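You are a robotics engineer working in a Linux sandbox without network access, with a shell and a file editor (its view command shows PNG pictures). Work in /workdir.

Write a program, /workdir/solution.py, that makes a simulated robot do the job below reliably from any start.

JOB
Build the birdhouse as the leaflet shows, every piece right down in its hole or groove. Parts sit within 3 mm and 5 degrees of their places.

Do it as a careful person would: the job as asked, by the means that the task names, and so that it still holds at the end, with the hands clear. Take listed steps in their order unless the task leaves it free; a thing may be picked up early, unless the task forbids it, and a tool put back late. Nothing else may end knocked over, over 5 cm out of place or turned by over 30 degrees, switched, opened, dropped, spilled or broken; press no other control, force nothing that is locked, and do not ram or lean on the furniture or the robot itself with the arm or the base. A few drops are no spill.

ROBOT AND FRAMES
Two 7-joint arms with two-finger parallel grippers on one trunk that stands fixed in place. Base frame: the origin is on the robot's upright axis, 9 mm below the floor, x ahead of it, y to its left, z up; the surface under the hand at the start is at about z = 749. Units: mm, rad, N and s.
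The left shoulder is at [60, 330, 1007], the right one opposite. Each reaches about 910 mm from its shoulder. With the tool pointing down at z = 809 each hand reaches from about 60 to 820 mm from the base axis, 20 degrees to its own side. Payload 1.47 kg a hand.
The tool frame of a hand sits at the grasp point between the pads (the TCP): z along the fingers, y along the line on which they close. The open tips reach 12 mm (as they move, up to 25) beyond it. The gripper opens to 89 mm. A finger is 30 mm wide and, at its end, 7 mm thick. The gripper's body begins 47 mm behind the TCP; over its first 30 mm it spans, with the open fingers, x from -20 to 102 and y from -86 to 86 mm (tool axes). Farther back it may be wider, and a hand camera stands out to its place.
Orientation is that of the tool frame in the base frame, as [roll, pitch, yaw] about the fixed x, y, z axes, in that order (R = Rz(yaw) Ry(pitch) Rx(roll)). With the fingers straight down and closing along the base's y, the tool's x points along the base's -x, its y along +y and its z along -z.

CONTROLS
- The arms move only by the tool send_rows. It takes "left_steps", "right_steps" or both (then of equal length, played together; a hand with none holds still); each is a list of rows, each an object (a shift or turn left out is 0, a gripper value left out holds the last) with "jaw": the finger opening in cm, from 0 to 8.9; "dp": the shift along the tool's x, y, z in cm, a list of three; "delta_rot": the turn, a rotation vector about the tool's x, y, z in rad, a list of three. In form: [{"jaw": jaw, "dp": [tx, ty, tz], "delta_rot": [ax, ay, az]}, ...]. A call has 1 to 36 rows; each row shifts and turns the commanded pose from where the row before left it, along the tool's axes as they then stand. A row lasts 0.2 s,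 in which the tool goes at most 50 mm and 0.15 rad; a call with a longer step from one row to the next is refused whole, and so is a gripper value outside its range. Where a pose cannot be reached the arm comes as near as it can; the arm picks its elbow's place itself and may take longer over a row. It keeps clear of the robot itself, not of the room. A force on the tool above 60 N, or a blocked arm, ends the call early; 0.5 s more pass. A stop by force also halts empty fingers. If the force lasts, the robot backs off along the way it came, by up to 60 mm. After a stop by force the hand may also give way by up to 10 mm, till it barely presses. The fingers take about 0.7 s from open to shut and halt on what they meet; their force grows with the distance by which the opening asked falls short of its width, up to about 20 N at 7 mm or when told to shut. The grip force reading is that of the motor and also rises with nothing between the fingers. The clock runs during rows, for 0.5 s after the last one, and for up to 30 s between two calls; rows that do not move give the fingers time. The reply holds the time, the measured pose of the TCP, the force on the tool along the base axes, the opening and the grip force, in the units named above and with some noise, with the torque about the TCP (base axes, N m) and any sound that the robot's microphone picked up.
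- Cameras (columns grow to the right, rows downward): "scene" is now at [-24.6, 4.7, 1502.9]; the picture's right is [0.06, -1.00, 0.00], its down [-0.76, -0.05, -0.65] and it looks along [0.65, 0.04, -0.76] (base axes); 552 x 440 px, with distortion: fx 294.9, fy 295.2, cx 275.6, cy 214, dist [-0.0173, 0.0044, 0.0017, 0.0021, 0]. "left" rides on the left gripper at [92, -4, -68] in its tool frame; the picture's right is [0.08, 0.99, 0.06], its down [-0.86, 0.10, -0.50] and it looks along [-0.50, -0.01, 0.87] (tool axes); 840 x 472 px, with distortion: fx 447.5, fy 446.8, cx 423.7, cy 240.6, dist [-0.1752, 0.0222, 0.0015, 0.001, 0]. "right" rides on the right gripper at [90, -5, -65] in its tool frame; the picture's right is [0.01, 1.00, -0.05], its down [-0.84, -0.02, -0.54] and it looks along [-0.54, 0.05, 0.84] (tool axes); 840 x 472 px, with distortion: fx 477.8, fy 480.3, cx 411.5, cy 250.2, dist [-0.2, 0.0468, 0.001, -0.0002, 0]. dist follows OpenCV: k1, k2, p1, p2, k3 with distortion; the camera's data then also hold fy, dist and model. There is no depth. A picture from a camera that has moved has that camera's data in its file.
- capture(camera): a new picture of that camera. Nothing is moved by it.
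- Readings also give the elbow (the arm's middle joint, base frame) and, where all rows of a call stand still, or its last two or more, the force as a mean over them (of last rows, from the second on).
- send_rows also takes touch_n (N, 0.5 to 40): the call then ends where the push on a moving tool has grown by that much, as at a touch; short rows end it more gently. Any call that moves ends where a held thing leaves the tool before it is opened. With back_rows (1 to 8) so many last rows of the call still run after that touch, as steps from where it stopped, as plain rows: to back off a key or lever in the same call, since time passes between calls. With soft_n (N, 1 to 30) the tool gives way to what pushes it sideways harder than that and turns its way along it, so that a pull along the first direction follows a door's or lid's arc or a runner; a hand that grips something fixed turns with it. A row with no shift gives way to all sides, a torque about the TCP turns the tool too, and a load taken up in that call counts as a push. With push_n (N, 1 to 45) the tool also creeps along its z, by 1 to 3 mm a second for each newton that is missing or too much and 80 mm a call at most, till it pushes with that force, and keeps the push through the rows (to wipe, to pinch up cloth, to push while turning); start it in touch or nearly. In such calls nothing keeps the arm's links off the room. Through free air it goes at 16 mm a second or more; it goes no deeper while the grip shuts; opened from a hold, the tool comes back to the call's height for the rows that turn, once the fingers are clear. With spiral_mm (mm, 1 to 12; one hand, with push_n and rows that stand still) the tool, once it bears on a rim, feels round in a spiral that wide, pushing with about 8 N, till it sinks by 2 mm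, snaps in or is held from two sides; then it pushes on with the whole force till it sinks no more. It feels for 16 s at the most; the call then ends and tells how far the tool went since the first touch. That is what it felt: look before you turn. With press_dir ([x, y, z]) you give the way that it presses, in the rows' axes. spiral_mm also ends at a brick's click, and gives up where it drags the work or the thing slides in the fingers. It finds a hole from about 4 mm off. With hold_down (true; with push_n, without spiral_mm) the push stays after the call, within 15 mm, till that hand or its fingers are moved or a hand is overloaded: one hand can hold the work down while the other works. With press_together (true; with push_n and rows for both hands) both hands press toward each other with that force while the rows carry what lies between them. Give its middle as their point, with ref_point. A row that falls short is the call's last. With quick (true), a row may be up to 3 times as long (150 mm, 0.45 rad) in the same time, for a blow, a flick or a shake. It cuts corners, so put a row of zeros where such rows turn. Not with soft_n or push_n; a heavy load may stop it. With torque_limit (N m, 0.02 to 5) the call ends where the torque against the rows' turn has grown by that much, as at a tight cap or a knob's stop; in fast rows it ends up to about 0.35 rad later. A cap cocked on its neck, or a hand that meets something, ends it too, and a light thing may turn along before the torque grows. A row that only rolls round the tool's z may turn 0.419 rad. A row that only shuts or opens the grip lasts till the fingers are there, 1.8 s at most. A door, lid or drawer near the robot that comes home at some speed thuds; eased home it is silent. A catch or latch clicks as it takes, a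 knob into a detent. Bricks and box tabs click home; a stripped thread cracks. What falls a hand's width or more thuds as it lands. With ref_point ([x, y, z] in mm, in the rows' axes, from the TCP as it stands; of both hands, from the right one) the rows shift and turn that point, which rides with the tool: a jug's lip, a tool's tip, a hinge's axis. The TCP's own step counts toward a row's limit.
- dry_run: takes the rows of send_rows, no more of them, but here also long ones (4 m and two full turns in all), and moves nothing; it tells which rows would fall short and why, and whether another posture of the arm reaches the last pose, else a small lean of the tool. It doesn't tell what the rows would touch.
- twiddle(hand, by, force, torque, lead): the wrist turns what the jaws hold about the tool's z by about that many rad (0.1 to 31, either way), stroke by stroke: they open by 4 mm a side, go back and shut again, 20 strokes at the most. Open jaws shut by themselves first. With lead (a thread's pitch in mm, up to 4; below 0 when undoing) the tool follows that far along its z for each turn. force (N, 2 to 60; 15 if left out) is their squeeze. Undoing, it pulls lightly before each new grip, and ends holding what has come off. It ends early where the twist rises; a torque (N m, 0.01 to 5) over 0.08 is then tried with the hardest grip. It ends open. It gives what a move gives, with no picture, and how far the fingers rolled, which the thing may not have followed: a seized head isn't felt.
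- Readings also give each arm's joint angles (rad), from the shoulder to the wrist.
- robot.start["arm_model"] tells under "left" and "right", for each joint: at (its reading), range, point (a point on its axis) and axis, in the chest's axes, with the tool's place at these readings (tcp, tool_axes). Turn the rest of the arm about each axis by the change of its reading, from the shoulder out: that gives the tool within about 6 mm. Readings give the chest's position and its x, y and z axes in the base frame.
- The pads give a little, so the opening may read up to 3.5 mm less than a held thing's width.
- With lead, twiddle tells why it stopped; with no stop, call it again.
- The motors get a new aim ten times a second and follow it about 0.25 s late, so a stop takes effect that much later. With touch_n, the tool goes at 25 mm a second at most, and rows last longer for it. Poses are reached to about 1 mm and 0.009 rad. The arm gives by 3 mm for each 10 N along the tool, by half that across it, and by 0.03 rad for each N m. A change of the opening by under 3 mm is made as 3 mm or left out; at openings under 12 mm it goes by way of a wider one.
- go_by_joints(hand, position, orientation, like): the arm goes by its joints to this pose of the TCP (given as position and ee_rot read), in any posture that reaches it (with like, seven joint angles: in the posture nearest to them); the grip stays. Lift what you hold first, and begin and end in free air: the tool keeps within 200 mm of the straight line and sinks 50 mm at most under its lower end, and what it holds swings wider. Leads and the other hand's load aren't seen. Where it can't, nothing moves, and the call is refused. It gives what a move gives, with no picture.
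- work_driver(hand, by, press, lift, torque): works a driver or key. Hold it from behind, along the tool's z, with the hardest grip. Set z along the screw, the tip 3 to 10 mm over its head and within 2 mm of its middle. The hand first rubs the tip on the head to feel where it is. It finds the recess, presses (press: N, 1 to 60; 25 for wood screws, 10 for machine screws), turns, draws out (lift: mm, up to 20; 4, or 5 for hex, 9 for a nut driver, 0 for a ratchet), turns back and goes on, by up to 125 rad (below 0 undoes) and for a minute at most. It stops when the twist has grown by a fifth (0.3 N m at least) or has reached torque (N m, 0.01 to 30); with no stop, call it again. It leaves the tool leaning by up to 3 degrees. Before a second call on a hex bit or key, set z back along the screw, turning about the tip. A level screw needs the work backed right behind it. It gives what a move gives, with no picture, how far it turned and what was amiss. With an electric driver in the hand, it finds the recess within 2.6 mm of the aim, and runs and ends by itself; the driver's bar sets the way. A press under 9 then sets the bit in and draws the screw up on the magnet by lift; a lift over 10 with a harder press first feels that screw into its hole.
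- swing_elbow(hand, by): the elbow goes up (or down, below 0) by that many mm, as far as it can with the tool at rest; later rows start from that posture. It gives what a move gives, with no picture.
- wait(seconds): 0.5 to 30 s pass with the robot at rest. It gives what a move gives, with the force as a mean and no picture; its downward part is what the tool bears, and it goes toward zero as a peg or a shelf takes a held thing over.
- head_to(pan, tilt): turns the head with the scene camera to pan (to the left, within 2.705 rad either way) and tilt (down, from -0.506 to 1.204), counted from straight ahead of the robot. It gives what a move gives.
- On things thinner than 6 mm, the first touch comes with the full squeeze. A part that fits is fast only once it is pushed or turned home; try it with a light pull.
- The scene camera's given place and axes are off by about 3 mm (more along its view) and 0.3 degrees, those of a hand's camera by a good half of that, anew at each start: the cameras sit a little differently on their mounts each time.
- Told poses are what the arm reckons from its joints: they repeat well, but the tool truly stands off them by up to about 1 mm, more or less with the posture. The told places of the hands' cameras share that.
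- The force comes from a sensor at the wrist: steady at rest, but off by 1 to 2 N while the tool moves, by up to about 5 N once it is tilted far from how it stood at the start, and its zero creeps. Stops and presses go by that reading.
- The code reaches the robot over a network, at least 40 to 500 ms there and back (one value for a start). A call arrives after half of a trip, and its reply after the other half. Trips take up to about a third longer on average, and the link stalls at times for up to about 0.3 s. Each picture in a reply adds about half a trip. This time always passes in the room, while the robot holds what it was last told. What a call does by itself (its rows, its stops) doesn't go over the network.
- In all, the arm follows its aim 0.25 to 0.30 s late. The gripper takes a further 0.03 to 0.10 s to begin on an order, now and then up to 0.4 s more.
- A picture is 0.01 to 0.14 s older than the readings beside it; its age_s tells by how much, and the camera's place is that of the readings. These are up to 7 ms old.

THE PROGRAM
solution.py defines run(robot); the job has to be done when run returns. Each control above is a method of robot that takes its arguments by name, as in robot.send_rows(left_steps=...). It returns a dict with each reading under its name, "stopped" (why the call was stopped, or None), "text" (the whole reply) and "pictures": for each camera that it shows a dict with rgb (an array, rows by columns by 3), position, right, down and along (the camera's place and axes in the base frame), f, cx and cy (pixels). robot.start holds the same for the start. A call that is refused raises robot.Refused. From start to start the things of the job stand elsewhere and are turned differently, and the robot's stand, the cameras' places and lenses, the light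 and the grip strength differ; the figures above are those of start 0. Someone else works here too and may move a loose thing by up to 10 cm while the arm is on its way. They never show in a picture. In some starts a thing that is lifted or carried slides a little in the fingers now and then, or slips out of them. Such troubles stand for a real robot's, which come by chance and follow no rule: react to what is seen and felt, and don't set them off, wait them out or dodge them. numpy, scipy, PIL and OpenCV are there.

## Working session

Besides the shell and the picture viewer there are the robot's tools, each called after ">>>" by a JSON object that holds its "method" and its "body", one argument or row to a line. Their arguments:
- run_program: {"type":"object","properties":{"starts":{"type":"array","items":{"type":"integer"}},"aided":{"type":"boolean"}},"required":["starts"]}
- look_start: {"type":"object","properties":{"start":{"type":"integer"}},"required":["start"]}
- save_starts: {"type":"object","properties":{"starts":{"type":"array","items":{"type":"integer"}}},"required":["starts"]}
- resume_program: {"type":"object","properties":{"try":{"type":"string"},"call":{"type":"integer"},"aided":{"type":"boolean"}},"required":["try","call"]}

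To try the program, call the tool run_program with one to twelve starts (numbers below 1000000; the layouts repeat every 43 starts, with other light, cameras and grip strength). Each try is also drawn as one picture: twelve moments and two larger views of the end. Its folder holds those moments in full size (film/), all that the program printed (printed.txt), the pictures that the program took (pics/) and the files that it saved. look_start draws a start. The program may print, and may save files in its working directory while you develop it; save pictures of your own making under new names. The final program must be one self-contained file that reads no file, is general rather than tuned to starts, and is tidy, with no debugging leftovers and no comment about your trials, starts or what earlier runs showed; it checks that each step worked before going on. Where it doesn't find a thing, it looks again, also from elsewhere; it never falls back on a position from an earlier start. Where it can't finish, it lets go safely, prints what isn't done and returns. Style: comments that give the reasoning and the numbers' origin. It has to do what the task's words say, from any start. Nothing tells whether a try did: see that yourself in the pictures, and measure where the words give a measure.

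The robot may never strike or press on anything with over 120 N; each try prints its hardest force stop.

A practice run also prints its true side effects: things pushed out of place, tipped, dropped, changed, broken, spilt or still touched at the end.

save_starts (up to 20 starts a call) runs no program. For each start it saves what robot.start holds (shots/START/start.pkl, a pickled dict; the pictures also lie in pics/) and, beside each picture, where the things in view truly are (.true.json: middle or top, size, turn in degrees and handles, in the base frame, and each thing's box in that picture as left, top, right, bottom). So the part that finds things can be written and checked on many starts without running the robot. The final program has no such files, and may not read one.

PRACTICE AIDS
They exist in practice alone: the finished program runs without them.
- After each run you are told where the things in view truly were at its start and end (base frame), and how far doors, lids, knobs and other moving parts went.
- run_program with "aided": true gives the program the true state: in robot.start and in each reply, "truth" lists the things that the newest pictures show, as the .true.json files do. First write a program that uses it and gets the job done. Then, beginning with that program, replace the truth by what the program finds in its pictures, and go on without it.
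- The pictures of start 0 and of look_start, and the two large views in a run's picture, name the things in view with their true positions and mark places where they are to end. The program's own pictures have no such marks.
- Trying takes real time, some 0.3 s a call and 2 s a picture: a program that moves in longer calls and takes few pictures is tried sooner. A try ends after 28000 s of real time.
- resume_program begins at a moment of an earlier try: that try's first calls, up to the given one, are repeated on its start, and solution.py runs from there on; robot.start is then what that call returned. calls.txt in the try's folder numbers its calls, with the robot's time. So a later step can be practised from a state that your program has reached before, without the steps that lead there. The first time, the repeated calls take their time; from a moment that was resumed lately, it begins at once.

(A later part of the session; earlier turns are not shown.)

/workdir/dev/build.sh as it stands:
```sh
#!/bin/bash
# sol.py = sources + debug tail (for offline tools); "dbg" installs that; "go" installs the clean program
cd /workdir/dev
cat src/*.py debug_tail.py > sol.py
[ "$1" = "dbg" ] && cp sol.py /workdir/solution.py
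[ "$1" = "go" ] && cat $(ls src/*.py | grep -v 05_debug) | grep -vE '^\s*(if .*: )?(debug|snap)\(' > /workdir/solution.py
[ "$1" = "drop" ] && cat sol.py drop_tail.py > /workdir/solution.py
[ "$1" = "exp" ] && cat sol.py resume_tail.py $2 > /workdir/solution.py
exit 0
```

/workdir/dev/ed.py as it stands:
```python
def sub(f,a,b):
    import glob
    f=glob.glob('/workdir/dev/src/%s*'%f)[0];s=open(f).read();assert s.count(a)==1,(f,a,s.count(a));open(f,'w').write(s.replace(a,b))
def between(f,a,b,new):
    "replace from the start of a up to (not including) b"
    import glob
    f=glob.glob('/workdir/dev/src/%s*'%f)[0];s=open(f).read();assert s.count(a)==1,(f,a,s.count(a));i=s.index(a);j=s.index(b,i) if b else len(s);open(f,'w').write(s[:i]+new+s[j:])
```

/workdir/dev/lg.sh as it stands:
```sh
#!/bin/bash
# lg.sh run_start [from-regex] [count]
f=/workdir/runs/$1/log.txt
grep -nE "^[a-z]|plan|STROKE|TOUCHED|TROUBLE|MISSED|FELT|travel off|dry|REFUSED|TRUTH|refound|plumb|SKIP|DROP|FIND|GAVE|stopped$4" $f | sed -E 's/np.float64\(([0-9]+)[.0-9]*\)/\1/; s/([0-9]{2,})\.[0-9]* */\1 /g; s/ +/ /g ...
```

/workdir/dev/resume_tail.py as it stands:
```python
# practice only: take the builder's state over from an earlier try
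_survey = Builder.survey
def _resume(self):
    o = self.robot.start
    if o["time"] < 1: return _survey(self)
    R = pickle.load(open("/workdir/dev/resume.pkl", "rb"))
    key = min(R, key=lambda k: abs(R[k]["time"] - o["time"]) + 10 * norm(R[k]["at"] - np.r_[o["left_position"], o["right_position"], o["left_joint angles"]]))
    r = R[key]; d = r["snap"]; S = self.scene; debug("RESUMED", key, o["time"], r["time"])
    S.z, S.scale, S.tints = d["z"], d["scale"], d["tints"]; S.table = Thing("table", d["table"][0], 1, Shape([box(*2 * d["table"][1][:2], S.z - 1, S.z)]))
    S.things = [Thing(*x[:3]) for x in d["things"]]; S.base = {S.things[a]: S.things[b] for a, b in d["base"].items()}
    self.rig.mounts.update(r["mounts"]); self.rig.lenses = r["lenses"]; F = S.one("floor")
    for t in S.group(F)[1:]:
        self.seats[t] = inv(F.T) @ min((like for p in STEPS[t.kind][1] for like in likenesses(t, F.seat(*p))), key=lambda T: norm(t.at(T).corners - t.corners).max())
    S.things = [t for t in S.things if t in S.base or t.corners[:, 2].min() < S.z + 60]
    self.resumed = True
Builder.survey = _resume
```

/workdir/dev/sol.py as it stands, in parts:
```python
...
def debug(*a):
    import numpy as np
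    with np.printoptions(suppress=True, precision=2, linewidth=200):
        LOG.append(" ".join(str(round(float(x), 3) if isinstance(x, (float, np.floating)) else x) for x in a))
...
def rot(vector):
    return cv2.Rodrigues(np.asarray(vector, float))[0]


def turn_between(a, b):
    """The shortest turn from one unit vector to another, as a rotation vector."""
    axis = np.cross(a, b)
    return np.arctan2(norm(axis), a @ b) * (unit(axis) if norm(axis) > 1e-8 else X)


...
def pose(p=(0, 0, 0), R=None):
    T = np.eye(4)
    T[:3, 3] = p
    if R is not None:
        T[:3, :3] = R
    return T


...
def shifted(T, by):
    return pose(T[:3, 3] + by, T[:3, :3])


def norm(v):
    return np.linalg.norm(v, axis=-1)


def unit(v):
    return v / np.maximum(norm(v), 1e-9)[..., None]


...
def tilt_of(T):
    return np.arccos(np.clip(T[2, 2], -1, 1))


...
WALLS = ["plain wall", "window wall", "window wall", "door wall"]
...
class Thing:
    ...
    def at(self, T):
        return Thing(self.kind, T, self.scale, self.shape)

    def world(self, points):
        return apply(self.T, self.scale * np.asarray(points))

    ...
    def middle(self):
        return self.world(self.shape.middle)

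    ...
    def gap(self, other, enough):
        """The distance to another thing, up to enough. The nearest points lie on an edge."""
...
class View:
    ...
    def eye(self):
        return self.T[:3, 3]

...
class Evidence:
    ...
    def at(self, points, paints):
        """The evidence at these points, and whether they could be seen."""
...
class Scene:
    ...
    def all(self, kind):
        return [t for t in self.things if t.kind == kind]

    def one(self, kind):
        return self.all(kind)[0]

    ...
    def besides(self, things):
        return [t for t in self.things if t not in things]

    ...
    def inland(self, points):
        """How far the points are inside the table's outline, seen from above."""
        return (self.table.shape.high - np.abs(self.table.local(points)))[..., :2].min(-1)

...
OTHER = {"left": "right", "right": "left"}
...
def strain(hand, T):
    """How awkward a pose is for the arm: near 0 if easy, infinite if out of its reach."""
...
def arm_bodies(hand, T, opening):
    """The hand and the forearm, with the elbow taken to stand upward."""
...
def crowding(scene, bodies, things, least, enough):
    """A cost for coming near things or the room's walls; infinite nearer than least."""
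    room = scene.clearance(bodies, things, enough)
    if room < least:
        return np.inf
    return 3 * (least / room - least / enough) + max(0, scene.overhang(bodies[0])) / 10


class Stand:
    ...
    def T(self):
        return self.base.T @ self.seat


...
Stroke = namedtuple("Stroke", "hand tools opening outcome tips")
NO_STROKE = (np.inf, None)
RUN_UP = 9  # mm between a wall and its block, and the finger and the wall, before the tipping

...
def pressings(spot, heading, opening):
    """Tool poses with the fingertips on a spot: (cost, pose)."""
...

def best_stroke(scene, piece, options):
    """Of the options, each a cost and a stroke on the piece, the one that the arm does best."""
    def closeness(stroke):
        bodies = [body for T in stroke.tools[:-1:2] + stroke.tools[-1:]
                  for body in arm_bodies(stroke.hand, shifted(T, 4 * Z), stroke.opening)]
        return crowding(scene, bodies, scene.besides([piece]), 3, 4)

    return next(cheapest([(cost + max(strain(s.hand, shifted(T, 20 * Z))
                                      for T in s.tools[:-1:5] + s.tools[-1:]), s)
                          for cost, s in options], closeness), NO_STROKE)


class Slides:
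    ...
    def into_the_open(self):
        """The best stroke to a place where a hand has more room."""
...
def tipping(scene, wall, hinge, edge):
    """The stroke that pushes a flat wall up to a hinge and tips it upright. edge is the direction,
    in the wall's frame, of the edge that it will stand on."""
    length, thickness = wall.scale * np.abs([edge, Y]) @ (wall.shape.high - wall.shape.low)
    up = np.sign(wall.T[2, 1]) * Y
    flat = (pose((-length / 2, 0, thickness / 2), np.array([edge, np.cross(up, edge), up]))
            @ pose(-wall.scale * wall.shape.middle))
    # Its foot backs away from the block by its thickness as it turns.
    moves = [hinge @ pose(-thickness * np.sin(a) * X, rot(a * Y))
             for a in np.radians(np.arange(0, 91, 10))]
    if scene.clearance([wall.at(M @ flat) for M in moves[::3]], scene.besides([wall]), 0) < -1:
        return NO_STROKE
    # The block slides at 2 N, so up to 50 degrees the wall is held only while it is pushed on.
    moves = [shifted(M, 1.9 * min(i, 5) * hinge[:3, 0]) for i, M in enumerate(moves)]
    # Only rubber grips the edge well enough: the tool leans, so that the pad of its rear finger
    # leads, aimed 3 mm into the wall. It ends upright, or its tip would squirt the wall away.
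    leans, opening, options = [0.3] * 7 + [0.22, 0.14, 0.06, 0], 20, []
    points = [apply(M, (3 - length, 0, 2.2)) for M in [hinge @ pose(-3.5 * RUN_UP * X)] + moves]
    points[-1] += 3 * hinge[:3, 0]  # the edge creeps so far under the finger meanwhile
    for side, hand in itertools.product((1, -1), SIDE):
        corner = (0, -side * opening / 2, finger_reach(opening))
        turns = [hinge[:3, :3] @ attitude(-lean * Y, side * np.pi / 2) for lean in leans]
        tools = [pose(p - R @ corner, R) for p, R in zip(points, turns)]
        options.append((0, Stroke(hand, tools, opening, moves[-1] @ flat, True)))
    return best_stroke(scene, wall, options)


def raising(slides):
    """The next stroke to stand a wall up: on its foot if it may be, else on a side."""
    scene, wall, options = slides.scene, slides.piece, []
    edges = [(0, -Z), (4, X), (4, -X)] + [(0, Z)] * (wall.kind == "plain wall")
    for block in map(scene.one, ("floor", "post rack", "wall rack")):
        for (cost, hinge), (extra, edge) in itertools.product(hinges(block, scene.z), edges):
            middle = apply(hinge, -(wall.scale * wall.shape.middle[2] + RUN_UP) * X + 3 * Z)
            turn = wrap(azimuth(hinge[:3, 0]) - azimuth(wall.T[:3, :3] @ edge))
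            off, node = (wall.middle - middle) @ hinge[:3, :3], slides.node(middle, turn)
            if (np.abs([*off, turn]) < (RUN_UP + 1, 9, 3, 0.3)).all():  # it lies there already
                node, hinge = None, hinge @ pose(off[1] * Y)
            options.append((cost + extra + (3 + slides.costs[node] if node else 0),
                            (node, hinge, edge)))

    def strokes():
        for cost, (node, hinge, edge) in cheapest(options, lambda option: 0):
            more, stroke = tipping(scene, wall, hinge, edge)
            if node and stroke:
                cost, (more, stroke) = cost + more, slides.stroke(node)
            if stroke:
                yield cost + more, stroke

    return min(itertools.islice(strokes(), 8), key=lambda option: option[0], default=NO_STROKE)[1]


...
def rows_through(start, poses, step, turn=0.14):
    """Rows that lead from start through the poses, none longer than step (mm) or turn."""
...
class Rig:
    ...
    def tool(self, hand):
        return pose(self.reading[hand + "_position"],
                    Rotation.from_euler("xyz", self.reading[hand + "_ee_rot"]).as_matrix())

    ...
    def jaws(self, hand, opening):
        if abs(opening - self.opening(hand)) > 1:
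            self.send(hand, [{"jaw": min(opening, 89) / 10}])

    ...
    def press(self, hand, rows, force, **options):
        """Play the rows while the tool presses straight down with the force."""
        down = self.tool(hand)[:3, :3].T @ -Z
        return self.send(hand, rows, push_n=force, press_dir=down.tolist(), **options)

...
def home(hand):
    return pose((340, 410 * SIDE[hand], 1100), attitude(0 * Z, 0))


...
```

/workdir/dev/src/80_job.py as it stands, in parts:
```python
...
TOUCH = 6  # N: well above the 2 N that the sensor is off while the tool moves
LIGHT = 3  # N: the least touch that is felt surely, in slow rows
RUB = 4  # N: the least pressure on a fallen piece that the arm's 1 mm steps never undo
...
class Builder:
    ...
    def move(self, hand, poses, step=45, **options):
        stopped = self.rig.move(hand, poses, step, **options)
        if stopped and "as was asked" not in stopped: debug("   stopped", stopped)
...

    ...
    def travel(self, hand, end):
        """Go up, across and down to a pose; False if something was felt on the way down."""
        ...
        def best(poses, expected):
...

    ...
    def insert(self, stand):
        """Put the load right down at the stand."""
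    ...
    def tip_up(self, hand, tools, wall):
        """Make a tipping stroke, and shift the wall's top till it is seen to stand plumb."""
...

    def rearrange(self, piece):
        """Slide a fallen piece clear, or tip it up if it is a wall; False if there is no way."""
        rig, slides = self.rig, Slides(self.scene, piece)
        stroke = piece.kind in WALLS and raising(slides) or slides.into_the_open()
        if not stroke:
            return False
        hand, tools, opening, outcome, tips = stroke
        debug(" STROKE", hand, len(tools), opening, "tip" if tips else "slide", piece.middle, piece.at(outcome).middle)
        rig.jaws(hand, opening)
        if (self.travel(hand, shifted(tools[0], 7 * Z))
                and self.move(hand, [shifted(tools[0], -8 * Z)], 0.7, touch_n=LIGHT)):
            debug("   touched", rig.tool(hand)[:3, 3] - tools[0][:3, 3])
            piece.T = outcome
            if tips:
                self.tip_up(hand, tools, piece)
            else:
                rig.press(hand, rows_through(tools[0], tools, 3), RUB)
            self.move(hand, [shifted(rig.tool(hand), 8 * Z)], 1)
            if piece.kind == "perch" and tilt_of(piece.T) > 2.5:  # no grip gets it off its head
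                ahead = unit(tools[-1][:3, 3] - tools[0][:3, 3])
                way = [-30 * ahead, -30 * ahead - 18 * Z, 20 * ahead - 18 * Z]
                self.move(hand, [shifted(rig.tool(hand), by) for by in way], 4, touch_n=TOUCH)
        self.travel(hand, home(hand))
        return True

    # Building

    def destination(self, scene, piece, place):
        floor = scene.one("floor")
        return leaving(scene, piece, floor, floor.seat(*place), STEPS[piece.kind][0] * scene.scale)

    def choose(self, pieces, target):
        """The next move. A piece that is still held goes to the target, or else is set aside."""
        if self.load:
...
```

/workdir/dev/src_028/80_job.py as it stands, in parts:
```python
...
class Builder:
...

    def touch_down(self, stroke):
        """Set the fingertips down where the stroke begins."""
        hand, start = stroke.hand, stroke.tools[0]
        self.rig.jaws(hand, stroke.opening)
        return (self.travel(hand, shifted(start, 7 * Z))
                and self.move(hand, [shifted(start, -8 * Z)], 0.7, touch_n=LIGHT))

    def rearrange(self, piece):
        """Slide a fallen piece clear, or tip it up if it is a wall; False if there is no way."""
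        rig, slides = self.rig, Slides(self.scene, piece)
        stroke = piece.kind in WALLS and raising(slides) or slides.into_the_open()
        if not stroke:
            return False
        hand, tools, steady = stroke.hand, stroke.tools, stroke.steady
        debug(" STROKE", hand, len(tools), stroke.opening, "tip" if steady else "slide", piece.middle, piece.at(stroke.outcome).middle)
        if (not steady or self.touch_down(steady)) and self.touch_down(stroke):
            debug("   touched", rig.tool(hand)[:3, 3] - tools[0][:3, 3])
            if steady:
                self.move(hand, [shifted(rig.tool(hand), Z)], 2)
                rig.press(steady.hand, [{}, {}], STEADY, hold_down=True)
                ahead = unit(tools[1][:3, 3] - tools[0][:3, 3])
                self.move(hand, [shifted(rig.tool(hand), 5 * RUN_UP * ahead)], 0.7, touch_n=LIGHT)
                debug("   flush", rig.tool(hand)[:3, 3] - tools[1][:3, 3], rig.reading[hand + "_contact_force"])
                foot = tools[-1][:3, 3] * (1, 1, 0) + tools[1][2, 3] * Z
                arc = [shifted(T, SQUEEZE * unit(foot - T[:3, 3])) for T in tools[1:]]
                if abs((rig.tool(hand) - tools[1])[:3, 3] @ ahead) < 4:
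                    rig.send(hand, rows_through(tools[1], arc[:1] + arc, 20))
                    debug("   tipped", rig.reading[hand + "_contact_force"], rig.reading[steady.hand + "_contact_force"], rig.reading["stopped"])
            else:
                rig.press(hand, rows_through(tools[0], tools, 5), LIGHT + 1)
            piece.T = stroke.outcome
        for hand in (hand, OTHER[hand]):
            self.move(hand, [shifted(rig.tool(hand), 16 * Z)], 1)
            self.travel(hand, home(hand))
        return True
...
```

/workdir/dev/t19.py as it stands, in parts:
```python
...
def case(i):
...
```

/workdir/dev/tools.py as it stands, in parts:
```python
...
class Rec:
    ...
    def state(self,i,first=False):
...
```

```bash
cd /workdir/dev; sed -n 170,181p src_028/65_strokes.py; awk '/^def best_stroke/,/^class Slides/' src_028/65_strokes.py; ./lg.sh 039_start153 'DROP' 140 | grep -vE "FIND|travel off|plumb" | head -52 | cut -c1-110;  ./lg.sh 039_start155 'DROP' 100 | grep -vE "FIND|travel off|plumb|refound w" | head -40 | cut -c1-110
```

```text
    cost, stroke = best_stroke(scene, others, options)
    if not stroke:
        return NO_STROKE
    # The blocks slide at 2 N, so the other hand holds this one down, near the line of the push.
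    options, inner = [], block.scale * (block.shape.high - (16, 16, 0))
    for y in (0, 35, -35, 70, -70):
        spot = apply(block.T, np.clip(apply(inv(block.T) @ hinge, (999, y, 999)), -inner, inner))
        options += [(cost + abs(y) / 35, Stroke(OTHER[stroke.hand], [T], 0))
                    for cost, T in pressings(spot, azimuth(hinge[:3, 0]), 0)]
    others += [body for T in stroke.tools[1::5] for body in arm_bodies(stroke.hand, T, 0)]
    more, steady = best_stroke(scene, others, options)
    return cost + more, stroke._replace(outcome=moves[-1] @ flat, steady=steady)
def best_stroke(scene, things, options):
    """Of the options, each a cost and a stroke, the one that the arm does best among the things."""
    arms = [t for t in things if t.kind in ("hand", "arm")]

    def closeness(stroke):
        bodies = [body for T in stroke.tools[:-1:2] + stroke.tools[-1:]
                  for body in arm_bodies(stroke.hand, shifted(T, 4 * Z), stroke.opening)]
        if any(body.gap(arm, 25) < 25 for body in bodies for arm in arms):
            return np.inf
        return crowding(scene, bodies, things, 3, 4)

    return next(cheapest([(cost + max(strain(s.hand, shifted(T, 20 * Z))
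                                      for T in s.tools[:-1:5] + s.tools[-1:]), s)
                          for cost, s in options], closeness), NO_STROKE)


class Slides:
119: DROP window wall 7 13
121: TROUBLE the window wall slipped out of the fingers
129: refound wall rack 0.273 [691 321 757 ]
134: refound window wall 0.28 [761 271 793 ] 0.0 free 0.489 [755 269 801 ] 0.015 #59
146: refound window wall 0.0 [697 194 957 ] 0.005 free 0.639 [718 256 798 ] 2.037 #69
147: STROKE left 34 50 slide [718 256 798 ] [670 496 798 ]
161: refound window wall 0.0 [670 496 798 ] 2.037 free 0.0 [670 496 798 ] 2.037 #78
172: refound window wall 0.0 [670 496 798 ] 2.037 free 0.0 [670 496 798 ] 2.037 #87
183: refound window wall 0.0 [670 496 798 ] 2.037 free 0.61 [700 262 790 ] 2.028 #97
184: STROKE left 35 0 slide [700 262 790 ] [644 494 790 ]
187: TRUTH MOVED wall block [12 7. 0.]
198: refound window wall 0.0 [644 494 790 ] 2.028 free 0.0 [644 494 790 ] 2.028 #106
210: refound window wall 0.0 [644 494 790 ] 2.028 free 0.0 [644 494 790 ] 2.028 #115
221: refound window wall 0.0 [644 494 790 ] 2.028 free 0.788 [713 303 791 ] 1.123 #125
222: STROKE left 26 0 slide [713 303 791 ] [665 503 791 ]
235: refound window wall 0.0 [665 503 791 ] 1.123 free 0.724 [706 348 792 ] 1.549 #134
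236: STROKE left 20 50 slide [706 348 792 ] [666 500 792 ]
250: refound window wall 0.0 [666 500 792 ] 1.549 free 0.79 [704 392 772 ] 1.566 #143
251: STROKE left 19 50 slide [704 392 772 ] [672 504 772 ]
265: refound window wall 0.0 [672 504 772 ] 1.566 free 0.798 [708 393 772 ] 1.557 #152
266: STROKE left 19 50 slide [708 393 772 ] [668 505 772 ]
280: refound window wall 0.0 [668 505 772 ] 1.557 free 0.793 [709 393 772 ] 1.557 #161
281: STROKE left 19 50 slide [709 393 772 ] [669 505 772 ]
294: refound window wall 0.0 [669 505 772 ] 1.557 free 0.79 [712 394 772 ] 1.558 #170
295: STROKE left 19 50 slide [712 394 772 ] [672 506 772 ]
303: refound wall rack 0.321 [705 329 757 ]
308: refound window wall 0.0 [672 506 772 ] 1.558 free 0.783 [714 395 772 ] 1.559 #179
309: STROKE left 19 50 slide [714 395 772 ] [666 499 772 ]
323: refound window wall 0.0 [666 499 772 ] 1.559 free 0.778 [716 395 772 ] 1.568 #188
324: STROKE left 19 50 slide [716 395 772 ] [668 499 772 ]
339: refound window wall 0.0 [668 499 772 ] 1.568 free 0.781 [719 396 772 ] 1.56 #197
340: STROKE left 19 50 slide [719 396 772 ] [671 500 772 ]
353: refound window wall 0.0 [671 500 772 ] 1.56 free 0.801 [711 484 765 ] 1.756 #206
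354: STROKE left 9 50 slide [711 484 765 ] [671 508 765 ]
367: refound window wall 0.794 [684 508 749 ] 1.578 free 0.793 [684 508 749 ] 1.578 #215
368: STROKE left 11 20 tip [684 508 749 ] [697 444 793 ]
372: TRUTH MOVED wall block [ 1. -4. 0.]
381: refound wall rack 0.272 [706 329 757 ]
386: refound window wall 0.824 [691 494 749 ] 1.574 free 0.825 [691 494 749 ] 1.574 #224
387: STROKE left 4 50 slide [691 494 749 ] [667 502 749 ]
400: refound window wall 0.743 [666 502 749 ] 1.567 free 0.743 [666 502 749 ] 1.567 #233
401: STROKE left 11 20 tip [666 502 749 ] [679 434 793 ]
405: TRUTH MOVED wall block [ 1. -6. 0.]
413: refound wall rack 0.372 [708 317 758 ]
418: refound window wall 0.518 [671 484 748 ] 1.576 free 0.704 [758 253 773 ] 1.578 #242
419: plan 2.416 ('left', 5, 0.5) to floor [729 84 767 ] play 14 t 2648 
421: TROUBLE the window wall isn't where it was
427: refound post rack 0.293 [ 662 -203 757 ]
429: refound wall rack 0.228 [706 322 757 ]
435: refound post rack 0.309 [ 664 -202 757 ]
443: refound window wall 0.816 [669 484 749 ] 1.577 free 0.817 [669 484 749 ] 1.577 #259
444: STROKE left 32 50 slide [758 254 772 ] [566 462 772 ]
115: DROP window wall 4 17
117: TROUBLE the window wall slipped out of the fingers
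128: STROKE right 23 50 slide [ 427 -278 764 ] [ 483 -454 764 ]
132: TRUTH MOVED wall block [ 19 -16 0.]
144: STROKE right 4 50 slide [ 459 -446 760 ] [ 483 -470 760 ]
158: STROKE right 10 50 slide [ 471 -463 745 ] [ 543 -471 745 ]
172: STROKE right 11 20 tip [ 543 -472 745 ] [ 542 -405 791 ]
176: TRUTH MOVED wall block [-1. 13 0.]
192: STROKE right 11 20 tip [ 544 -452 745 ] [ 543 -392 791 ]
196: TRUTH MOVED wall block [0. 5. 0.]
212: STROKE right 11 20 tip [ 544 -442 745 ] [ 543 -387 791 ]
216: TRUTH MOVED wall block [ 0. 13 0.]
232: plan 0.104 ('right', 5, 0) to floor [406 57 764 ] play 14 t 1130 
248:window wall (-55, 26)
249: plan 0.098 ('right', 5, 0) to floor [396 -52 765 ] play 14 t 1198 
253: DROP window wall 3 18
255: TROUBLE the window wall slipped out of the fingers
267: STROKE right 14 50 slide [ 534 -331 769 ] [ 542 -435 769 ]
281: STROKE right 11 20 tip [ 537 -435 745 ] [ 536 -374 791 ]
285: TRUTH MOVED wall block [-1. 13 0.]
301: STROKE right 11 20 tip [ 533 -419 745 ] [ 533 -361 791 ]
305: TRUTH MOVED wall block [ 0. 12 0.]
321: STROKE right 11 20 tip [ 534 -408 745 ] [ 534 -349 791 ]
325: TRUTH MOVED wall block [1. 7. 0.]
341: plan 0.006 ('right', 5, 0) to floor [397 -49 764 ] play 14 t 1687 
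357:door wall (0, -29)
358: plan 0.797 ('right', 5, 0) to floor [455 -0.88 765 ] play 14 t 1751 
374:perch (0, -62)
375: plan 0.817 ('right', 27, -0.15) to floor [488 -3.65 751 ] play 14 t 1809 
391:fence (50, -87)
392: plan 2.374 ('left', 59, 0) to floor [516 43 751 ] play 14 t 1870 
396: DROP fence 7 13
398: TROUBLE the fence slipped out of the fingers
408: refound fence 0.0 [587 136 934 ] 0.0 free 0.673 [653 175 770 ] 1.557 #206
409: plan 24 ('left', 59, 1.57) to table [606 -0.71 746 ] play 14 t 1963 
421: plan 9.056 ('right', 59, 1.05) to table [ 439 -523 742 ] play 14 t 2052 
435: plan 2.151 ('right', 59, 0) to floor [516 44 751 ] play 14 t 2122 
437: TROUBLE the fence isn't where it was
447: refound fence 0.0 [ 439 -521 766 ] 0.0 free 0.0 [ 439 -521 766 ] 0.0 #226
456: refound fence 0.0 [ 439 -521 766 ] 0.0 free 0.0 [ 439 -521 766 ] 0.0 #235
```

```bash
cd /workdir/dev; grep -n "tips\b" src/65_strokes.py src/80_job.py | cut -c1-120; ./r.sh <<'EOF'
r=Rec(155,'039')
ks=[k for k,d in enumerate(r.snaps) if d['tag']=='refind' and 215<k<227];print(ks)
S,V=r.state(ks[0])
print([(t.kind,float('%.1e'%np.abs(t.T[:3,:3].T@t.T[:3,:3]-np.eye(3)).max())) for t in S.things if t not in S.base])
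p=min(S.all('fence'),key=lambda t:t.middle[1]);print(p.middle,S.inland(p.middle),S.z)
print(r.log[434:437])
EOF
```

```text
src/65_strokes.py:2:# Planning for a fallen piece that no grip suits: it is slid clear under the fingertips. A flat
src/65_strokes.py:8:Stroke = namedtuple("Stroke", "hand tools opening outcome tips")
src/65_strokes.py:25:    """Tool poses with the fingertips on a spot: (cost, pose)."""
src/65_strokes.py:49:    # The fingertips can turn it only while it slides: by 0.01 rad for each mm.
src/65_strokes.py:112:        for opening in (50, 0):  # set apart, the fingertips turn it better
src/65_strokes.py:149:    """The stroke that pushes a flat wall up to a hinge and tips it upright. edge is the direction
src/80_job.py:333:        tips = grip.bodies(stand.T, 0)[0].corners[:, 2].min()
src/80_job.py:336:        entry = np.round((stand.top + 2 - tips) * Z - 25 * across[2] * across)
src/80_job.py:339:            return within_reach(hand, shifted(stand.T @ grip.T, (*entry[:2], z - tips)))
src/80_job.py:461:        hand, tools, opening, outcome, tips = stroke
src/80_job.py:462:        debug(" STROKE", hand, len(tools), opening, "tip" if tips else "slide", piece.middle, piece.at
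src/80_job.py:468:            if tips:
[218, 226]
[('roof', 6.8e-09), ('floor', 1.7e-08), ('post rack', 0.00077), ('fence', 0.079), ('wall rack', 1.4e-05), ('ceiling', 3.2e-09), ('leaflet', 6.4e-09), ('chimney', 1.1e-08)]
[ 439.78 -521.78  766.79] 172.90641090423617 742.4779605660678
[" plan 2.151 ('right', np.float64(59.536842798432936), 0) to floor [516.86  44.   751.24] play 14 t 2122.9", '   track fence 0.239 [-1.4   0.97  2.09] #217', "   TROUBLE the fence isn't where it was"]
```

```bash
cd /workdir/dev; python3 - <<'EOF'
import sys; sys.path.insert(0,'/workdir/dev')
from ed import *
sub('65','''RUN_UP = 9 ''','''BLOCKS = ("floor", "post rack", "wall rack")
RUN_UP = 9 ''')
sub('65','''map(scene.one, ("floor", "post rack", "wall rack"))''','''map(scene.one, BLOCKS)''')
sub('65','''def best_stroke(scene, piece, options):
    """Of the options, each a cost and a stroke on the piece, the one that the arm does best."""
''','''def best_stroke(scene, piece, options, shunned=()):
    """Of the options, each a cost and a stroke on the piece, the one that the arm does best."""
''')
sub('65','''        return crowding(scene, bodies, scene.besides([piece]), 3, 4)
''','''        if any(body.gap(thing, 25) < 25 for body in bodies for thing in shunned):
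            return np.inf
        return crowding(scene, bodies, scene.besides([piece]), 3, 4)
''')
sub('65','''class Slides:''','''def steadying(scene, piece, stroke):
    """How the other hand can rest on the block that a stroke would shove along, or None."""
    before, after = piece, piece.at(stroke.outcome)
    shunned = [before, after] + [body for T in stroke.tools[::3]
                                 for body in arm_bodies(stroke.hand, T, stroke.opening)]
    for block in map(scene.one, BLOCKS):
        if block.gap(after if stroke.tips else before, 3) < 3:
            spots = block.world([(block.shape.high - (16, 16, 0)) * (x, y, 1)
                                 for x in np.linspace(-1, 1, 5) for y in (-1, 0, 1)])
            options = [(cost + norm(spot - block.middle) / 100,
                        Stroke(OTHER[stroke.hand], [T], 0, block.T, False))
                       for spot in spots for cost, T in pressings(spot, 0, 0)]
            return best_stroke(scene, block, options, shunned)[1]
    return None


class Slides:''')
sub('65','''    # The block slides at 2 N, so up to 50 degrees the wall is held only while it is pushed on.
    moves = [shifted(M, 1.9 * min(i, 5) * hinge[:3, 0]) for i, M in enumerate(moves)]
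''','''    # The block slides at a few N, so up to 50 degrees the wall is held only while it is pushed on.
    moves = [shifted(M, 9.5 * min(i / 5, 1) ** 0.7 * hinge[:3, 0]) for i, M in enumerate(moves)]
''')
between('80','    def rearrange(self, piece):','    # Building','''    def touch_down(self, stroke):
        """Set the fingertips where a stroke begins; tells whether they met something there."""
        hand, start = stroke.hand, stroke.tools[0]
        self.rig.jaws(hand, stroke.opening)
        return (self.travel(hand, shifted(start, 7 * Z))
                and self.move(hand, [shifted(start, -8 * Z)], 0.7, touch_n=LIGHT))

    def rearrange(self, piece):
        """Slide a fallen piece clear, or tip it up if it is a wall; False if there is no way."""
        rig, slides = self.rig, Slides(self.scene, piece)
        stroke = piece.kind in WALLS and raising(slides) or slides.into_the_open()
        if not stroke:
            return False
        hand, tools, _, outcome, tips = stroke
        steady = steadying(self.scene, piece, stroke)
        debug(" STROKE", hand, len(tools), stroke.opening, "tip" if tips else "slide", piece.middle, piece.at(outcome).middle, "held" * bool(steady))
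        if steady and self.touch_down(steady):
            rig.press(steady.hand, [{}, {}], RUB, hold_down=True)
        if self.touch_down(stroke):
            debug("   touched", rig.tool(hand)[:3, 3] - tools[0][:3, 3])
            piece.T = outcome
            if tips:
                self.tip_up(hand, tools, piece)
            else:
                rig.press(hand, rows_through(tools[0], tools, 3), RUB)
            self.move(hand, [shifted(rig.tool(hand), 8 * Z)], 1)
            if piece.kind == "perch" and tilt_of(piece.T) > 2.5:  # no grip gets it off its head
                ahead = unit(tools[-1][:3, 3] - tools[0][:3, 3])
                way = [-30 * ahead, -30 * ahead - 18 * Z, 20 * ahead - 18 * Z]
                self.move(hand, [shifted(rig.tool(hand), by) for by in way], 4, touch_n=TOUCH)
        self.travel(hand, home(hand))
        return True

''')
EOF
./build.sh; grep -c "    # Building" src/80_job.py; cat > t23.py <<'EOF'
from t19 import *
def go(S,p,name):
    out=[];t=time.time()
    for _ in range(4):
        sl=Slides(S,p);st=raising(sl) or sl.into_the_open()
        if not st: break
        h=steadying(S,p,st);out.append(('TIP' if st.tips else 'slide',st.hand[0],h and round(float(strain(h.hand,h.tools[0])),1)));p.T=st.outcome
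        if st.tips: break
        n=p.T[:3,1]*np.sign(p.T[2,1]);c=p.middle;p.T=pose((*c[:2],S.z+3*S.scale),rot(turn_between(n,Z)))@pose(-c)@p.T
    print(name,out,p.middle.round(),round(time.time()-t),flush=True)
for i in (1,6,7,12,19,24,25,33,34,39): go(*case(i),i)
recs.clear();r=Rec(156,'039');S,V=r.state(69);go(S,S.one('door wall'),156)
EOF
python3 t23.py
```

```text
1
1 [('slide', 'r', None), ('TIP', 'r', 0.2)] [475.  -2. 797.] 5
6 [('slide', 'r', 0.1), ('TIP', 'r', None)] [ 534. -232.  788.] 8
7 [('slide', 'r', None), ('TIP', 'r', None)] [ 521. -288.  788.] 3
12 [('slide', 'r', None), ('slide', 'r', None), ('TIP', 'r', 0.7)] [ 603. -241.  786.] 10
19 [('slide', 'l', None), ('TIP', 'l', None)] [678. 435. 794.] 3
24 [('slide', 'l', 0.6), ('slide', 'l', None), ('TIP', 'l', 1.0)] [515. 513. 797.] 10
25 [('slide', 'l', None), ('slide', 'l', None), ('TIP', 'l', 0.2)] [447. 135. 797.] 6
33 [('slide', 'r', 0.0), ('TIP', 'r', 0.5)] [ 498. -387.  791.] 4
34 [('slide', 'r', None), ('TIP', 'r', None)] [520. -45. 791.] 5
39 [('slide', 'l', None), ('TIP', 'l', None)] [693. 151. 782.] 6
156 [('slide', 'l', None), ('TIP', 'l', None)] [687. 182. 782.] 4
```

```bash
cd /workdir/dev; python3 - <<'EOF'
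import sys; sys.path.insert(0,'/workdir/dev')
from ed import *
sub('65','''            if node and stroke:
''','''            if stroke and not steadying(scene, wall, stroke):
                cost += 2.5
            if node and stroke:
''')
EOF
sed -i 's/^DROP = .*/DROP = {"plain wall": 0.3, "window wall": 0.3, "door wall": 0.3, "fence": 0.4, "perch": 0.8, "ceiling": 0.6, "roof": 0.6, "chimney": 0.8}/' drop_tail.py; sed -i '/^_persist = /,$d' drop_tail.py; ./build.sh drop; cp -r src src_042
```

```text
(no output)
```

>>> {"method": "run_program", "body": {
  "starts": [158,160,164,165,166,167],
  "aided": true
}}

```text
start 158: the program ran to its end; ended at 1515 s after 716 calls; force stops 0; side effects: none; picture: runs/042_start158/film.png
truly, at the start (base frame, mm): birdhouse floor middle [586.0, -40.0, 755.0], turned -103.0 degrees; grooved corner post middle [774.0, -230.0, 812.0], turned 58.0 degrees; grooved corner post middle [742.0, -283.0, 812.0], turned 58.0 degrees; grooved corner post middle [709.0, -337.0, 812.0], turned 58.0 degrees; grooved corner post middle [676.0, -390.0, 812.0], turned 58.0 degrees; pink door wall middle [784.0, 270.0, 800.0], turned -102.0 degrees; cream window wall middle [700.0, 287.0, 800.0], turned 78.0 degrees; green plain wall middle [675.0, 168.0, 800.0], turned -102.0 degrees; cream window wall middle [759.0, 151.0, 800.0], turned 78.0 degrees; picket fence middle [701.0, -195.0, 779.0], turned 58.0 degrees; picket fence middle [612.0, -340.0, 779.0], turned 58.0 degrees; yellow perch middle [551.0, -392.0, 771.0], turned 74.0 degrees; pine ceiling board middle [485.0, -264.0, 760.0], turned -88.0 degrees; blue roof middle [488.0, 248.0, 786.0], turned 97.0 degrees; red chimney middle [435.0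, -372.0, 766.0], turned -81.0 degrees; post block middle [689.0, -288.0, 756.0], turned -122.0 degrees
truly, at the end (base frame, mm): birdhouse floor middle [591.0, -40.0, 755.0], turned -103.0 degrees; grooved corner post middle [576.0, 18.0, 810.0], turned 167.0 degrees; grooved corner post middle [552.0, -84.0, 810.0], turned -13.0 degrees; grooved corner post middle [677.0, -6.0, 810.0], turned -14.0 degrees; grooved corner post middle [654.0, -107.0, 810.0], turned -13.0 degrees; pink door wall middle [563.0, -33.0, 812.0], turned 77.0 degrees; cream window wall middle [603.0, -96.0, 812.0], turned -13.0 degrees; green plain wall middle [666.0, -57.0, 812.0], turned -103.0 degrees; cream window wall middle [627.0, 6.0, 812.0], turned 167.0 degrees; picket fence middle [600.0, -33.0, 769.0], turned -83.0 degrees; picket fence middle [500.0, -67.0, 777.0], turned -103.0 degrees; yellow perch middle [534.0, -27.0, 778.0], turned 111.0 degrees; pine ceiling board middle [485.0, -264.0, 760.0], turned -88.0 degrees; blue roof middle [488.0, 248.0, 786.0], turned 97.0 degrees; red chimney middle [435.0, -372.0, 766.0], turned -81.0 degrees
the plain wall slipped out of the fingers; trying again
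the perch slipped out of the fingers; trying again
the fence slipped out of the fingers; trying again
the fence slipped out of the fingers; trying again
Stopped, as no hand can bring the fence to its place. Not built in: fence, ceiling, roof, chimney.
cpu 303 pics 184 calls 716

start 160: the program ran to its end; ended at 1008 s after 523 calls; force stops 0; side effects: none; picture: runs/042_start160/film.png
truly, at the start (base frame, mm): birdhouse floor middle [483.0, 228.0, 748.0], turned 80.0 degrees; grooved corner post middle [577.0, -35.0, 809.0], turned 111.0 degrees; grooved corner post middle [601.0, -97.0, 809.0], turned -68.0 degrees; grooved corner post middle [624.0, -159.0, 809.0], turned 111.0 degrees; grooved corner post middle [648.0, -222.0, 809.0], turned 111.0 degrees; pink door wall middle [494.0, 572.0, 796.0], turned -91.0 degrees; cream window wall middle [582.0, 441.0, 796.0], turned -91.0 degrees; green plain wall middle [491.0, 443.0, 796.0], turned -91.0 degrees; cream window wall middle [585.0, 570.0, 796.0], turned -91.0 degrees; picket fence middle [500.0, -73.0, 773.0], turned 111.0 degrees; picket fence middle [564.0, -244.0, 773.0], turned 111.0 degrees; yellow perch middle [492.0, 64.0, 765.0], turned -10.0 degrees; pine ceiling board middle [354.0, -12.0, 753.0], turned -165.0 degrees; blue roof middle [334.0, 466.0, 781.0], turned -103.0 degrees; red chimney middle [497.0, -215.0, 759.0], turned 129.0 degrees; post block middle [570.0, -144.0, 749.0], turned -69.0 degrees
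truly, at the end (base frame, mm): birdhouse floor middle [483.0, 228.0, 748.0], turned 80.0 degrees; grooved corner post middle [411.0, 296.0, 807.0], turned 170.0 degrees; grooved corner post middle [393.0, 187.0, 807.0], turned -13.0 degrees; grooved corner post middle [522.0, 277.0, 807.0], turned 171.0 degrees; grooved corner post middle [502.0, 168.0, 807.0], turned 170.0 degrees; pink door wall middle [513.0, 222.0, 808.0], turned -100.0 degrees; cream window wall middle [467.0, 287.0, 808.0], turned -10.0 degrees; green plain wall middle [403.0, 242.0, 808.0], turned -99.0 degrees; cream window wall middle [448.0, 177.0, 808.0], turned -10.0 degrees; picket fence middle [500.0, -73.0, 773.0], turned 111.0 degrees; picket fence middle [564.0, -244.0, 773.0], turned 111.0 degrees; pine ceiling board middle [354.0, -12.0, 753.0], turned -165.0 degrees; blue roof middle [334.0, 466.0, 781.0], turned -103.0 degrees; red chimney middle [497.0, -215.0, 759.0], turned 129.0 degrees; wall block middle [538.0, 507.0, 749.0], turned -91.0 degrees
the perch slipped out of the fingers; trying again
Stopped, as the perch isn't to be seen. Not built in: perch, fence, ceiling, roof, chimney.
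cpu 176 pics 145 calls 523

start 164: the program ran to its end; ended at 2911 s after 988 calls; force stops 0; side effects: none; picture: runs/042_start164/film.png
truly, at the start (base frame, mm): birdhouse floor middle [555.0, -6.0, 750.0], turned -119.0 degrees; grooved corner post middle [651.0, -220.0, 816.0], turned 79.0 degrees; grooved corner post middle [637.0, -290.0, 816.0], turned 79.0 degrees; grooved corner post middle [624.0, -360.0, 816.0], turned 79.0 degrees; grooved corner post middle [610.0, -430.0, 816.0], turned 77.0 degrees; pink door wall middle [658.0, 354.0, 802.0], turned 83.0 degrees; cream window wall middle [755.0, 341.0, 802.0], turned 83.0 degrees; green plain wall middle [640.0, 216.0, 802.0], turned 83.0 degrees; cream window wall middle [737.0, 204.0, 802.0], turned 83.0 degrees; picket fence middle [558.0, -212.0, 778.0], turned 79.0 degrees; picket fence middle [522.0, -404.0, 778.0], turned 79.0 degrees; yellow perch middle [662.0, -512.0, 769.0], turned -9.0 degrees; pine ceiling board middle [420.0, -261.0, 756.0], turned -106.0 degrees; blue roof middle [513.0, 251.0, 786.0], turned 177.0 degrees; red chimney middle [698.0, -265.0, 763.0], turned -101.0 degrees; wall block middle [697.0, 279.0, 751.0], turned -97.0 degrees
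truly, at the end (base frame, mm): birdhouse floor middle [554.0, 0.0, 750.0], turned -121.0 degrees; grooved corner post middle [600.0, -96.0, 814.0], turned 60.0 degrees; grooved corner post middle [660.0, 6.0, 814.0], turned 60.0 degrees; grooved corner post middle [544.0, -86.0, 775.0], turned 49.0 degrees; grooved corner post middle [558.0, 67.0, 814.0], turned 151.0 degrees; pink door wall middle [659.0, 375.0, 802.0], turned 90.0 degrees; cream window wall middle [757.0, 375.0, 802.0], turned 90.0 degrees; green plain wall middle [630.0, -45.0, 815.0], turned 59.0 degrees; cream window wall middle [755.0, 87.0, 742.0], turned -114.0 degrees; picket fence middle [558.0, -212.0, 778.0], turned 79.0 degrees; picket fence middle [522.0, -404.0, 778.0], turned 79.0 degrees; yellow perch middle [662.0, -512.0, 769.0], turned -9.0 degrees; pine ceiling board middle [420.0, -261.0, 756.0], turned -106.0 degrees; blue roof middle [513.0, 251.0, 786.0], turned 177.0 degrees; red chimney middle [698.0, -265.0, 763.0], turned -101.0 degrees; post block middle [583.0, -316.0, 751.0], turned -101.0 degrees
the window wall slipped out of the fingers; trying again
Stopped, as too many tries have failed. Not built in: window wall, door wall, perch, fence, ceiling, roof, chimney.
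cpu 356 pics 167 calls 988

start 165: the program ran to its end; ended at 817 s after 361 calls; force stops 0; side effects: none; picture: runs/042_start165/film.png
truly, at the start (base frame, mm): birdhouse floor middle [533.0, 46.0, 758.0], turned -91.0 degrees; grooved corner post middle [590.0, -119.0, 817.0], turned 87.0 degrees; grooved corner post middle [587.0, -183.0, 817.0], turned 87.0 degrees; grooved corner post middle [583.0, -246.0, 817.0], turned 87.0 degrees; grooved corner post middle [579.0, -310.0, 817.0], turned 87.0 degrees; pink door wall middle [599.0, 382.0, 805.0], turned -98.0 degrees; cream window wall middle [581.0, 259.0, 805.0], turned -98.0 degrees; green plain wall middle [685.0, 369.0, 805.0], turned 82.0 degrees; cream window wall middle [667.0, 247.0, 805.0], turned 82.0 degrees; picket fence middle [508.0, -123.0, 783.0], turned 87.0 degrees; picket fence middle [497.0, -296.0, 783.0], turned 87.0 degrees; yellow perch middle [338.0, -28.0, 775.0], turned -100.0 degrees; pine ceiling board middle [361.0, -322.0, 764.0], turned -3.0 degrees; blue roof middle [411.0, 375.0, 790.0], turned -43.0 degrees; red chimney middle [275.0, -40.0, 769.0], turned 93.0 degrees; post block middle [541.0, -212.0, 759.0], turned -93.0 degrees
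truly, at the end (base frame, mm): birdhouse floor middle [533.0, 46.0, 758.0], turned -91.0 degrees; grooved corner post middle [611.0, -8.0, 815.0], turned -1.0 degrees; grooved corner post middle [612.0, 99.0, 815.0], turned 89.0 degrees; grooved corner post middle [504.0, -6.0, 815.0], turned -1.0 degrees; grooved corner post middle [506.0, 100.0, 815.0], turned 89.0 degrees; pink door wall middle [649.0, 498.0, 805.0], turned -102.0 degrees; cream window wall middle [615.0, 378.0, 807.0], turned -103.0 degrees; green plain wall middle [668.0, 398.0, 790.0], turned 167.0 degrees; cream window wall middle [710.0, 357.0, 805.0], turned 77.0 degrees; picket fence middle [508.0, -123.0, 783.0], turned 86.0 degrees; picket fence middle [497.0, -296.0, 783.0], turned 86.0 degrees; yellow perch middle [338.0, -28.0, 775.0], turned -100.0 degrees; pine ceiling board middle [361.0, -322.0, 764.0], turned -3.0 degrees; blue roof middle [411.0, 375.0, 790.0], turned -43.0 degrees; red chimney middle [275.0, -40.0, 769.0], turned 93.0 degrees; post block middle [541.0, -212.0, 759.0], turned -94.0 degrees
the plain wall slipped out of the fingers; trying again
Stopped, as no hand can bring the plain wall to its place. Not built in: plain wall, window wall, door wall, perch, fence, ceiling, roof, chimney.
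cpu 276 pics 92 calls 361

start 166: the program ran to its end; ended at 2272 s after 967 calls; force stops 0; side effects: house perch on the floor; picture: runs/042_start166/film.png
truly, at the start (base frame, mm): birdhouse floor middle [579.0, 102.0, 756.0], turned 24.0 degrees; grooved corner post middle [583.0, 487.0, 817.0], turned 98.0 degrees; grooved corner post middle [592.0, 421.0, 817.0], turned 10.0 degrees; grooved corner post middle [602.0, 355.0, 817.0], turned 100.0 degrees; grooved corner post middle [611.0, 289.0, 817.0], turned 98.0 degrees; pink door wall middle [663.0, -311.0, 804.0], turned 102.0 degrees; cream window wall middle [724.0, -166.0, 804.0], turned 102.0 degrees; green plain wall middle [635.0, -185.0, 804.0], turned 102.0 degrees; cream window wall middle [752.0, -292.0, 804.0], turned 102.0 degrees; picket fence middle [499.0, 465.0, 781.0], turned 98.0 degrees; picket fence middle [525.0, 286.0, 781.0], turned 98.0 degrees; yellow perch middle [415.0, 67.0, 773.0], turned 129.0 degrees; pine ceiling board middle [470.0, -278.0, 761.0], turned -155.0 degrees; blue roof middle [380.0, 326.0, 789.0], turned 10.0 degrees; red chimney middle [403.0, -72.0, 767.0], turned 15.0 degrees; post block middle [552.0, 382.0, 757.0], turned -82.0 degrees
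truly, at the end (base frame, mm): birdhouse floor middle [579.0, 102.0, 756.0], turned 24.0 degrees; grooved corner post middle [496.0, 155.0, 815.0], turned -67.0 degrees; grooved corner post middle [540.0, 53.0, 815.0], turned -66.0 degrees; grooved corner post middle [642.0, 97.0, 815.0], turned 113.0 degrees; grooved corner post middle [597.0, 199.0, 815.0], turned -156.0 degrees; pink door wall middle [663.0, -311.0, 804.0], turned 102.0 degrees; cream window wall middle [620.0, 148.0, 816.0], turned 114.0 degrees; green plain wall middle [547.0, 178.0, 816.0], turned 23.0 degrees; cream window wall middle [339.0, 146.0, 748.0], turned -75.0 degrees; picket fence middle [499.0, 465.0, 781.0], turned 98.0 degrees; picket fence middle [525.0, 286.0, 781.0], turned 98.0 degrees; yellow perch middle [545.0, 179.0, 15.0], turned -12.0 degrees; pine ceiling board middle [470.0, -278.0, 761.0], turned -155.0 degrees; blue roof middle [380.0, 326.0, 789.0], turned 10.0 degrees; red chimney middle [403.0, -72.0, 767.0], turned 15.0 degrees; post block middle [552.0, 382.0, 757.0], turned -82.0 degrees
the window wall slipped out of the fingers; trying again
the window wall wasn't gripped well; trying again
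Stopped, as too many tries have failed. Not built in: window wall, door wall, perch, fence, ceiling, roof, chimney.
cpu 358 pics 179 calls 967

start 167: the program ran to its end; ended at 2541 s after 1077 calls; force stops 0; side effects: none; picture: runs/042_start167/film.png
truly, at the start (base frame, mm): birdhouse floor middle [605.0, -17.0, 756.0], turned 164.0 degrees; grooved corner post middle [621.0, -241.0, 816.0], turned 70.0 degrees; grooved corner post middle [598.0, -303.0, 816.0], turned 70.0 degrees; grooved corner post middle [576.0, -365.0, 816.0], turned 70.0 degrees; grooved corner post middle [554.0, -427.0, 816.0], turned 70.0 degrees; pink door wall middle [729.0, 328.0, 804.0], turned 81.0 degrees; cream window wall middle [709.0, 202.0, 804.0], turned -99.0 degrees; green plain wall middle [640.0, 341.0, 804.0], turned 81.0 degrees; cream window wall middle [621.0, 215.0, 804.0], turned -99.0 degrees; picket fence middle [538.0, -221.0, 782.0], turned 70.0 degrees; picket fence middle [477.0, -389.0, 782.0], turned 70.0 degrees; yellow perch middle [340.0, -81.0, 773.0], turned 153.0 degrees; pine ceiling board middle [362.0, -315.0, 762.0], turned -18.0 degrees; blue roof middle [441.0, 276.0, 789.0], turned -4.0 degrees; red chimney middle [672.0, -268.0, 768.0], turned -39.0 degrees; post block middle [545.0, -319.0, 757.0], turned -110.0 degrees
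truly, at the end (base frame, mm): birdhouse floor middle [611.0, -39.0, 756.0], turned 169.0 degrees; grooved corner post middle [541.0, -107.0, 814.0], turned -12.0 degrees; grooved corner post middle [649.0, -128.0, 814.0], turned -11.0 degrees; grooved corner post middle [563.0, 0.0, 814.0], turned 79.0 degrees; grooved corner post middle [670.0, -21.0, 814.0], turned 79.0 degrees; pink door wall middle [685.0, 260.0, 804.0], turned 90.0 degrees; cream window wall middle [531.0, 134.0, 748.0], turned -90.0 degrees; green plain wall middle [596.0, -118.0, 816.0], turned -11.0 degrees; cream window wall middle [552.0, -54.0, 816.0], turned -101.0 degrees; picket fence middle [538.0, -221.0, 782.0], turned 70.0 degrees; picket fence middle [477.0, -389.0, 782.0], turned 70.0 degrees; yellow perch middle [340.0, -81.0, 773.0], turned 153.0 degrees; pine ceiling board middle [362.0, -315.0, 762.0], turned -18.0 degrees; blue roof middle [441.0, 276.0, 789.0], turned -4.0 degrees; red chimney middle [672.0, -268.0, 768.0], turned -39.0 degrees; post block middle [545.0, -319.0, 757.0], turned -110.0 degrees
the window wall slipped out of the fingers; trying again
Stopped, as too many tries have failed. Not built in: window wall, door wall, perch, fence, ceiling, roof, chimney.
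cpu 431 pics 207 calls 1077
```

```bash
cd /workdir/runs; for s in 158 164 166 167 165; do echo == $s; grep -E "STROKE|^   end|plumb|^   flush|grip.* well" 042_start$s/log.txt | sed -E 's/([0-9]{2,})\.[0-9]* */\1 /g; s/ +/ /g' | awk '/STROKE/{printf "\n%s",substr($0,9)} /flush/{sub(/\] \[.*/,"]");printf "%s",$0} /end/{sub(/\] \[.*/,"]");printf "%s",$0} /plumb/{printf " p%s",$2} /well/{printf " NOGRIP"}' | cut -c1-150 | head -13; echo; done
```

```text
== 158

== 164

left 24 0 slide [641 80 762 ] [825 136 762 ] held
left 23 0 slide [640 81 761 ] [816 129 761 ] held
left 24 0 slide [642 88 760 ] [826 136 760 ] held
left 14 0 slide [645 85 759 ] [749 69 759 ] held
left 17 50 slide [651 101 756 ] [747 77 756 ] held
left 6 50 slide [744 38 756 ] [752 78 756 ] held
left 4 50 slide [736 79 753 ] [752 103 753 ] held
left 18 50 slide [745 89 740 ] [729 105 740 ] held
left 4 50 slide [724 96 741 ] [748 80 741 ] 
left 9 50 slide [746 81 742 ] [738 105 742 ] 
left 3 50 slide [736 100 741 ] [752 84 741 ] 
left 4 50 slide [752 85 741 ] [736 101 741 ] 

== 166
 NOGRIP
left 22 50 slide [433 111 760 ] [393 87 760 ] held
left 3 50 slide [412 131 758 ] [396 139 758 ] held
left 6 50 slide [403 139 747 ] [363 155 747 ] held
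left 4 50 slide [364 154 747 ] [340 146 747 ] 
left 4 50 slide [340 146 747 ] [364 154 747 ] 
left 4 50 slide [364 154 747 ] [340 146 747 ] 
left 4 50 slide [340 146 747 ] [364 154 747 ] 
left 4 50 slide [364 154 747 ] [340 146 747 ] 
left 4 50 slide [340 147 747 ] [364 155 747 ] 
left 4 50 slide [363 154 747 ] [339 146 747 ] 
left 4 50 slide [339 146 747 ] [363 154 747 ] 
left 4 50 slide [363 154 747 ] [339 146 747 ] 

== 167

left 24 50 slide [661 225 772 ] [477 81 772 ] 
left 6 50 slide [487 128 761 ] [463 88 761 ] 
left 8 50 slide [476 106 748 ] [460 50 748 ] 
left 11 20 tip [460 51 748 ] [524 40 793 ]  flush [-1.7 1. 0.9] end [ 0.4 0.3 -0.1] p0.524 p0.435
left 11 20 tip [475 48 749 ] [529 37 793 ]  flush [-1.8 0.3 3.2] end [ 0.1 -0.1 -0.2] p0.501 p0.47
left 12 50 slide [481 46 748 ] [489 134 748 ] 
left 11 20 tip [488 134 748 ] [550 126 793 ]  flush [ 0. -0.2 0.5] end [0.3 0.1 0.4] p0.581 p0.581
left 11 20 tip [498 133 748 ] [553 126 793 ]  flush [ 0. -0.2 0.8] end [ 0.5 -0.5 -0.1] p0.588 p0.598
left 11 20 tip [501 133 748 ] [556 127 793 ]  flush [-1.2 -0.2 3. ] end [ 0. -0.6 0. ] p0.594 p0.646
left 11 20 tip [504 133 748 ] [559 127 793 ]  flush [ 0.2 -0.3 0.2] end [ 0.1 -0.5 0.2] p0.649 p0.631
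left 11 20 tip [505 133 748 ] [561 127 793 ]  flush [ 0. -0.5 0.5] end [ 0.1 -0.3 0.4] p0.66 p0.64
left 11 20 tip [506 133 748 ] [562 127 793 ]  flush [-0.5 -0.2 0.4] end [ 0.2 -0.1 -0.1] p0.673 p0.649

== 165

left 29 0 slide [624 276 792 ] [656 492 792 ] 
left 23 0 slide [628 404 789 ] [756 436 789 ] 
```

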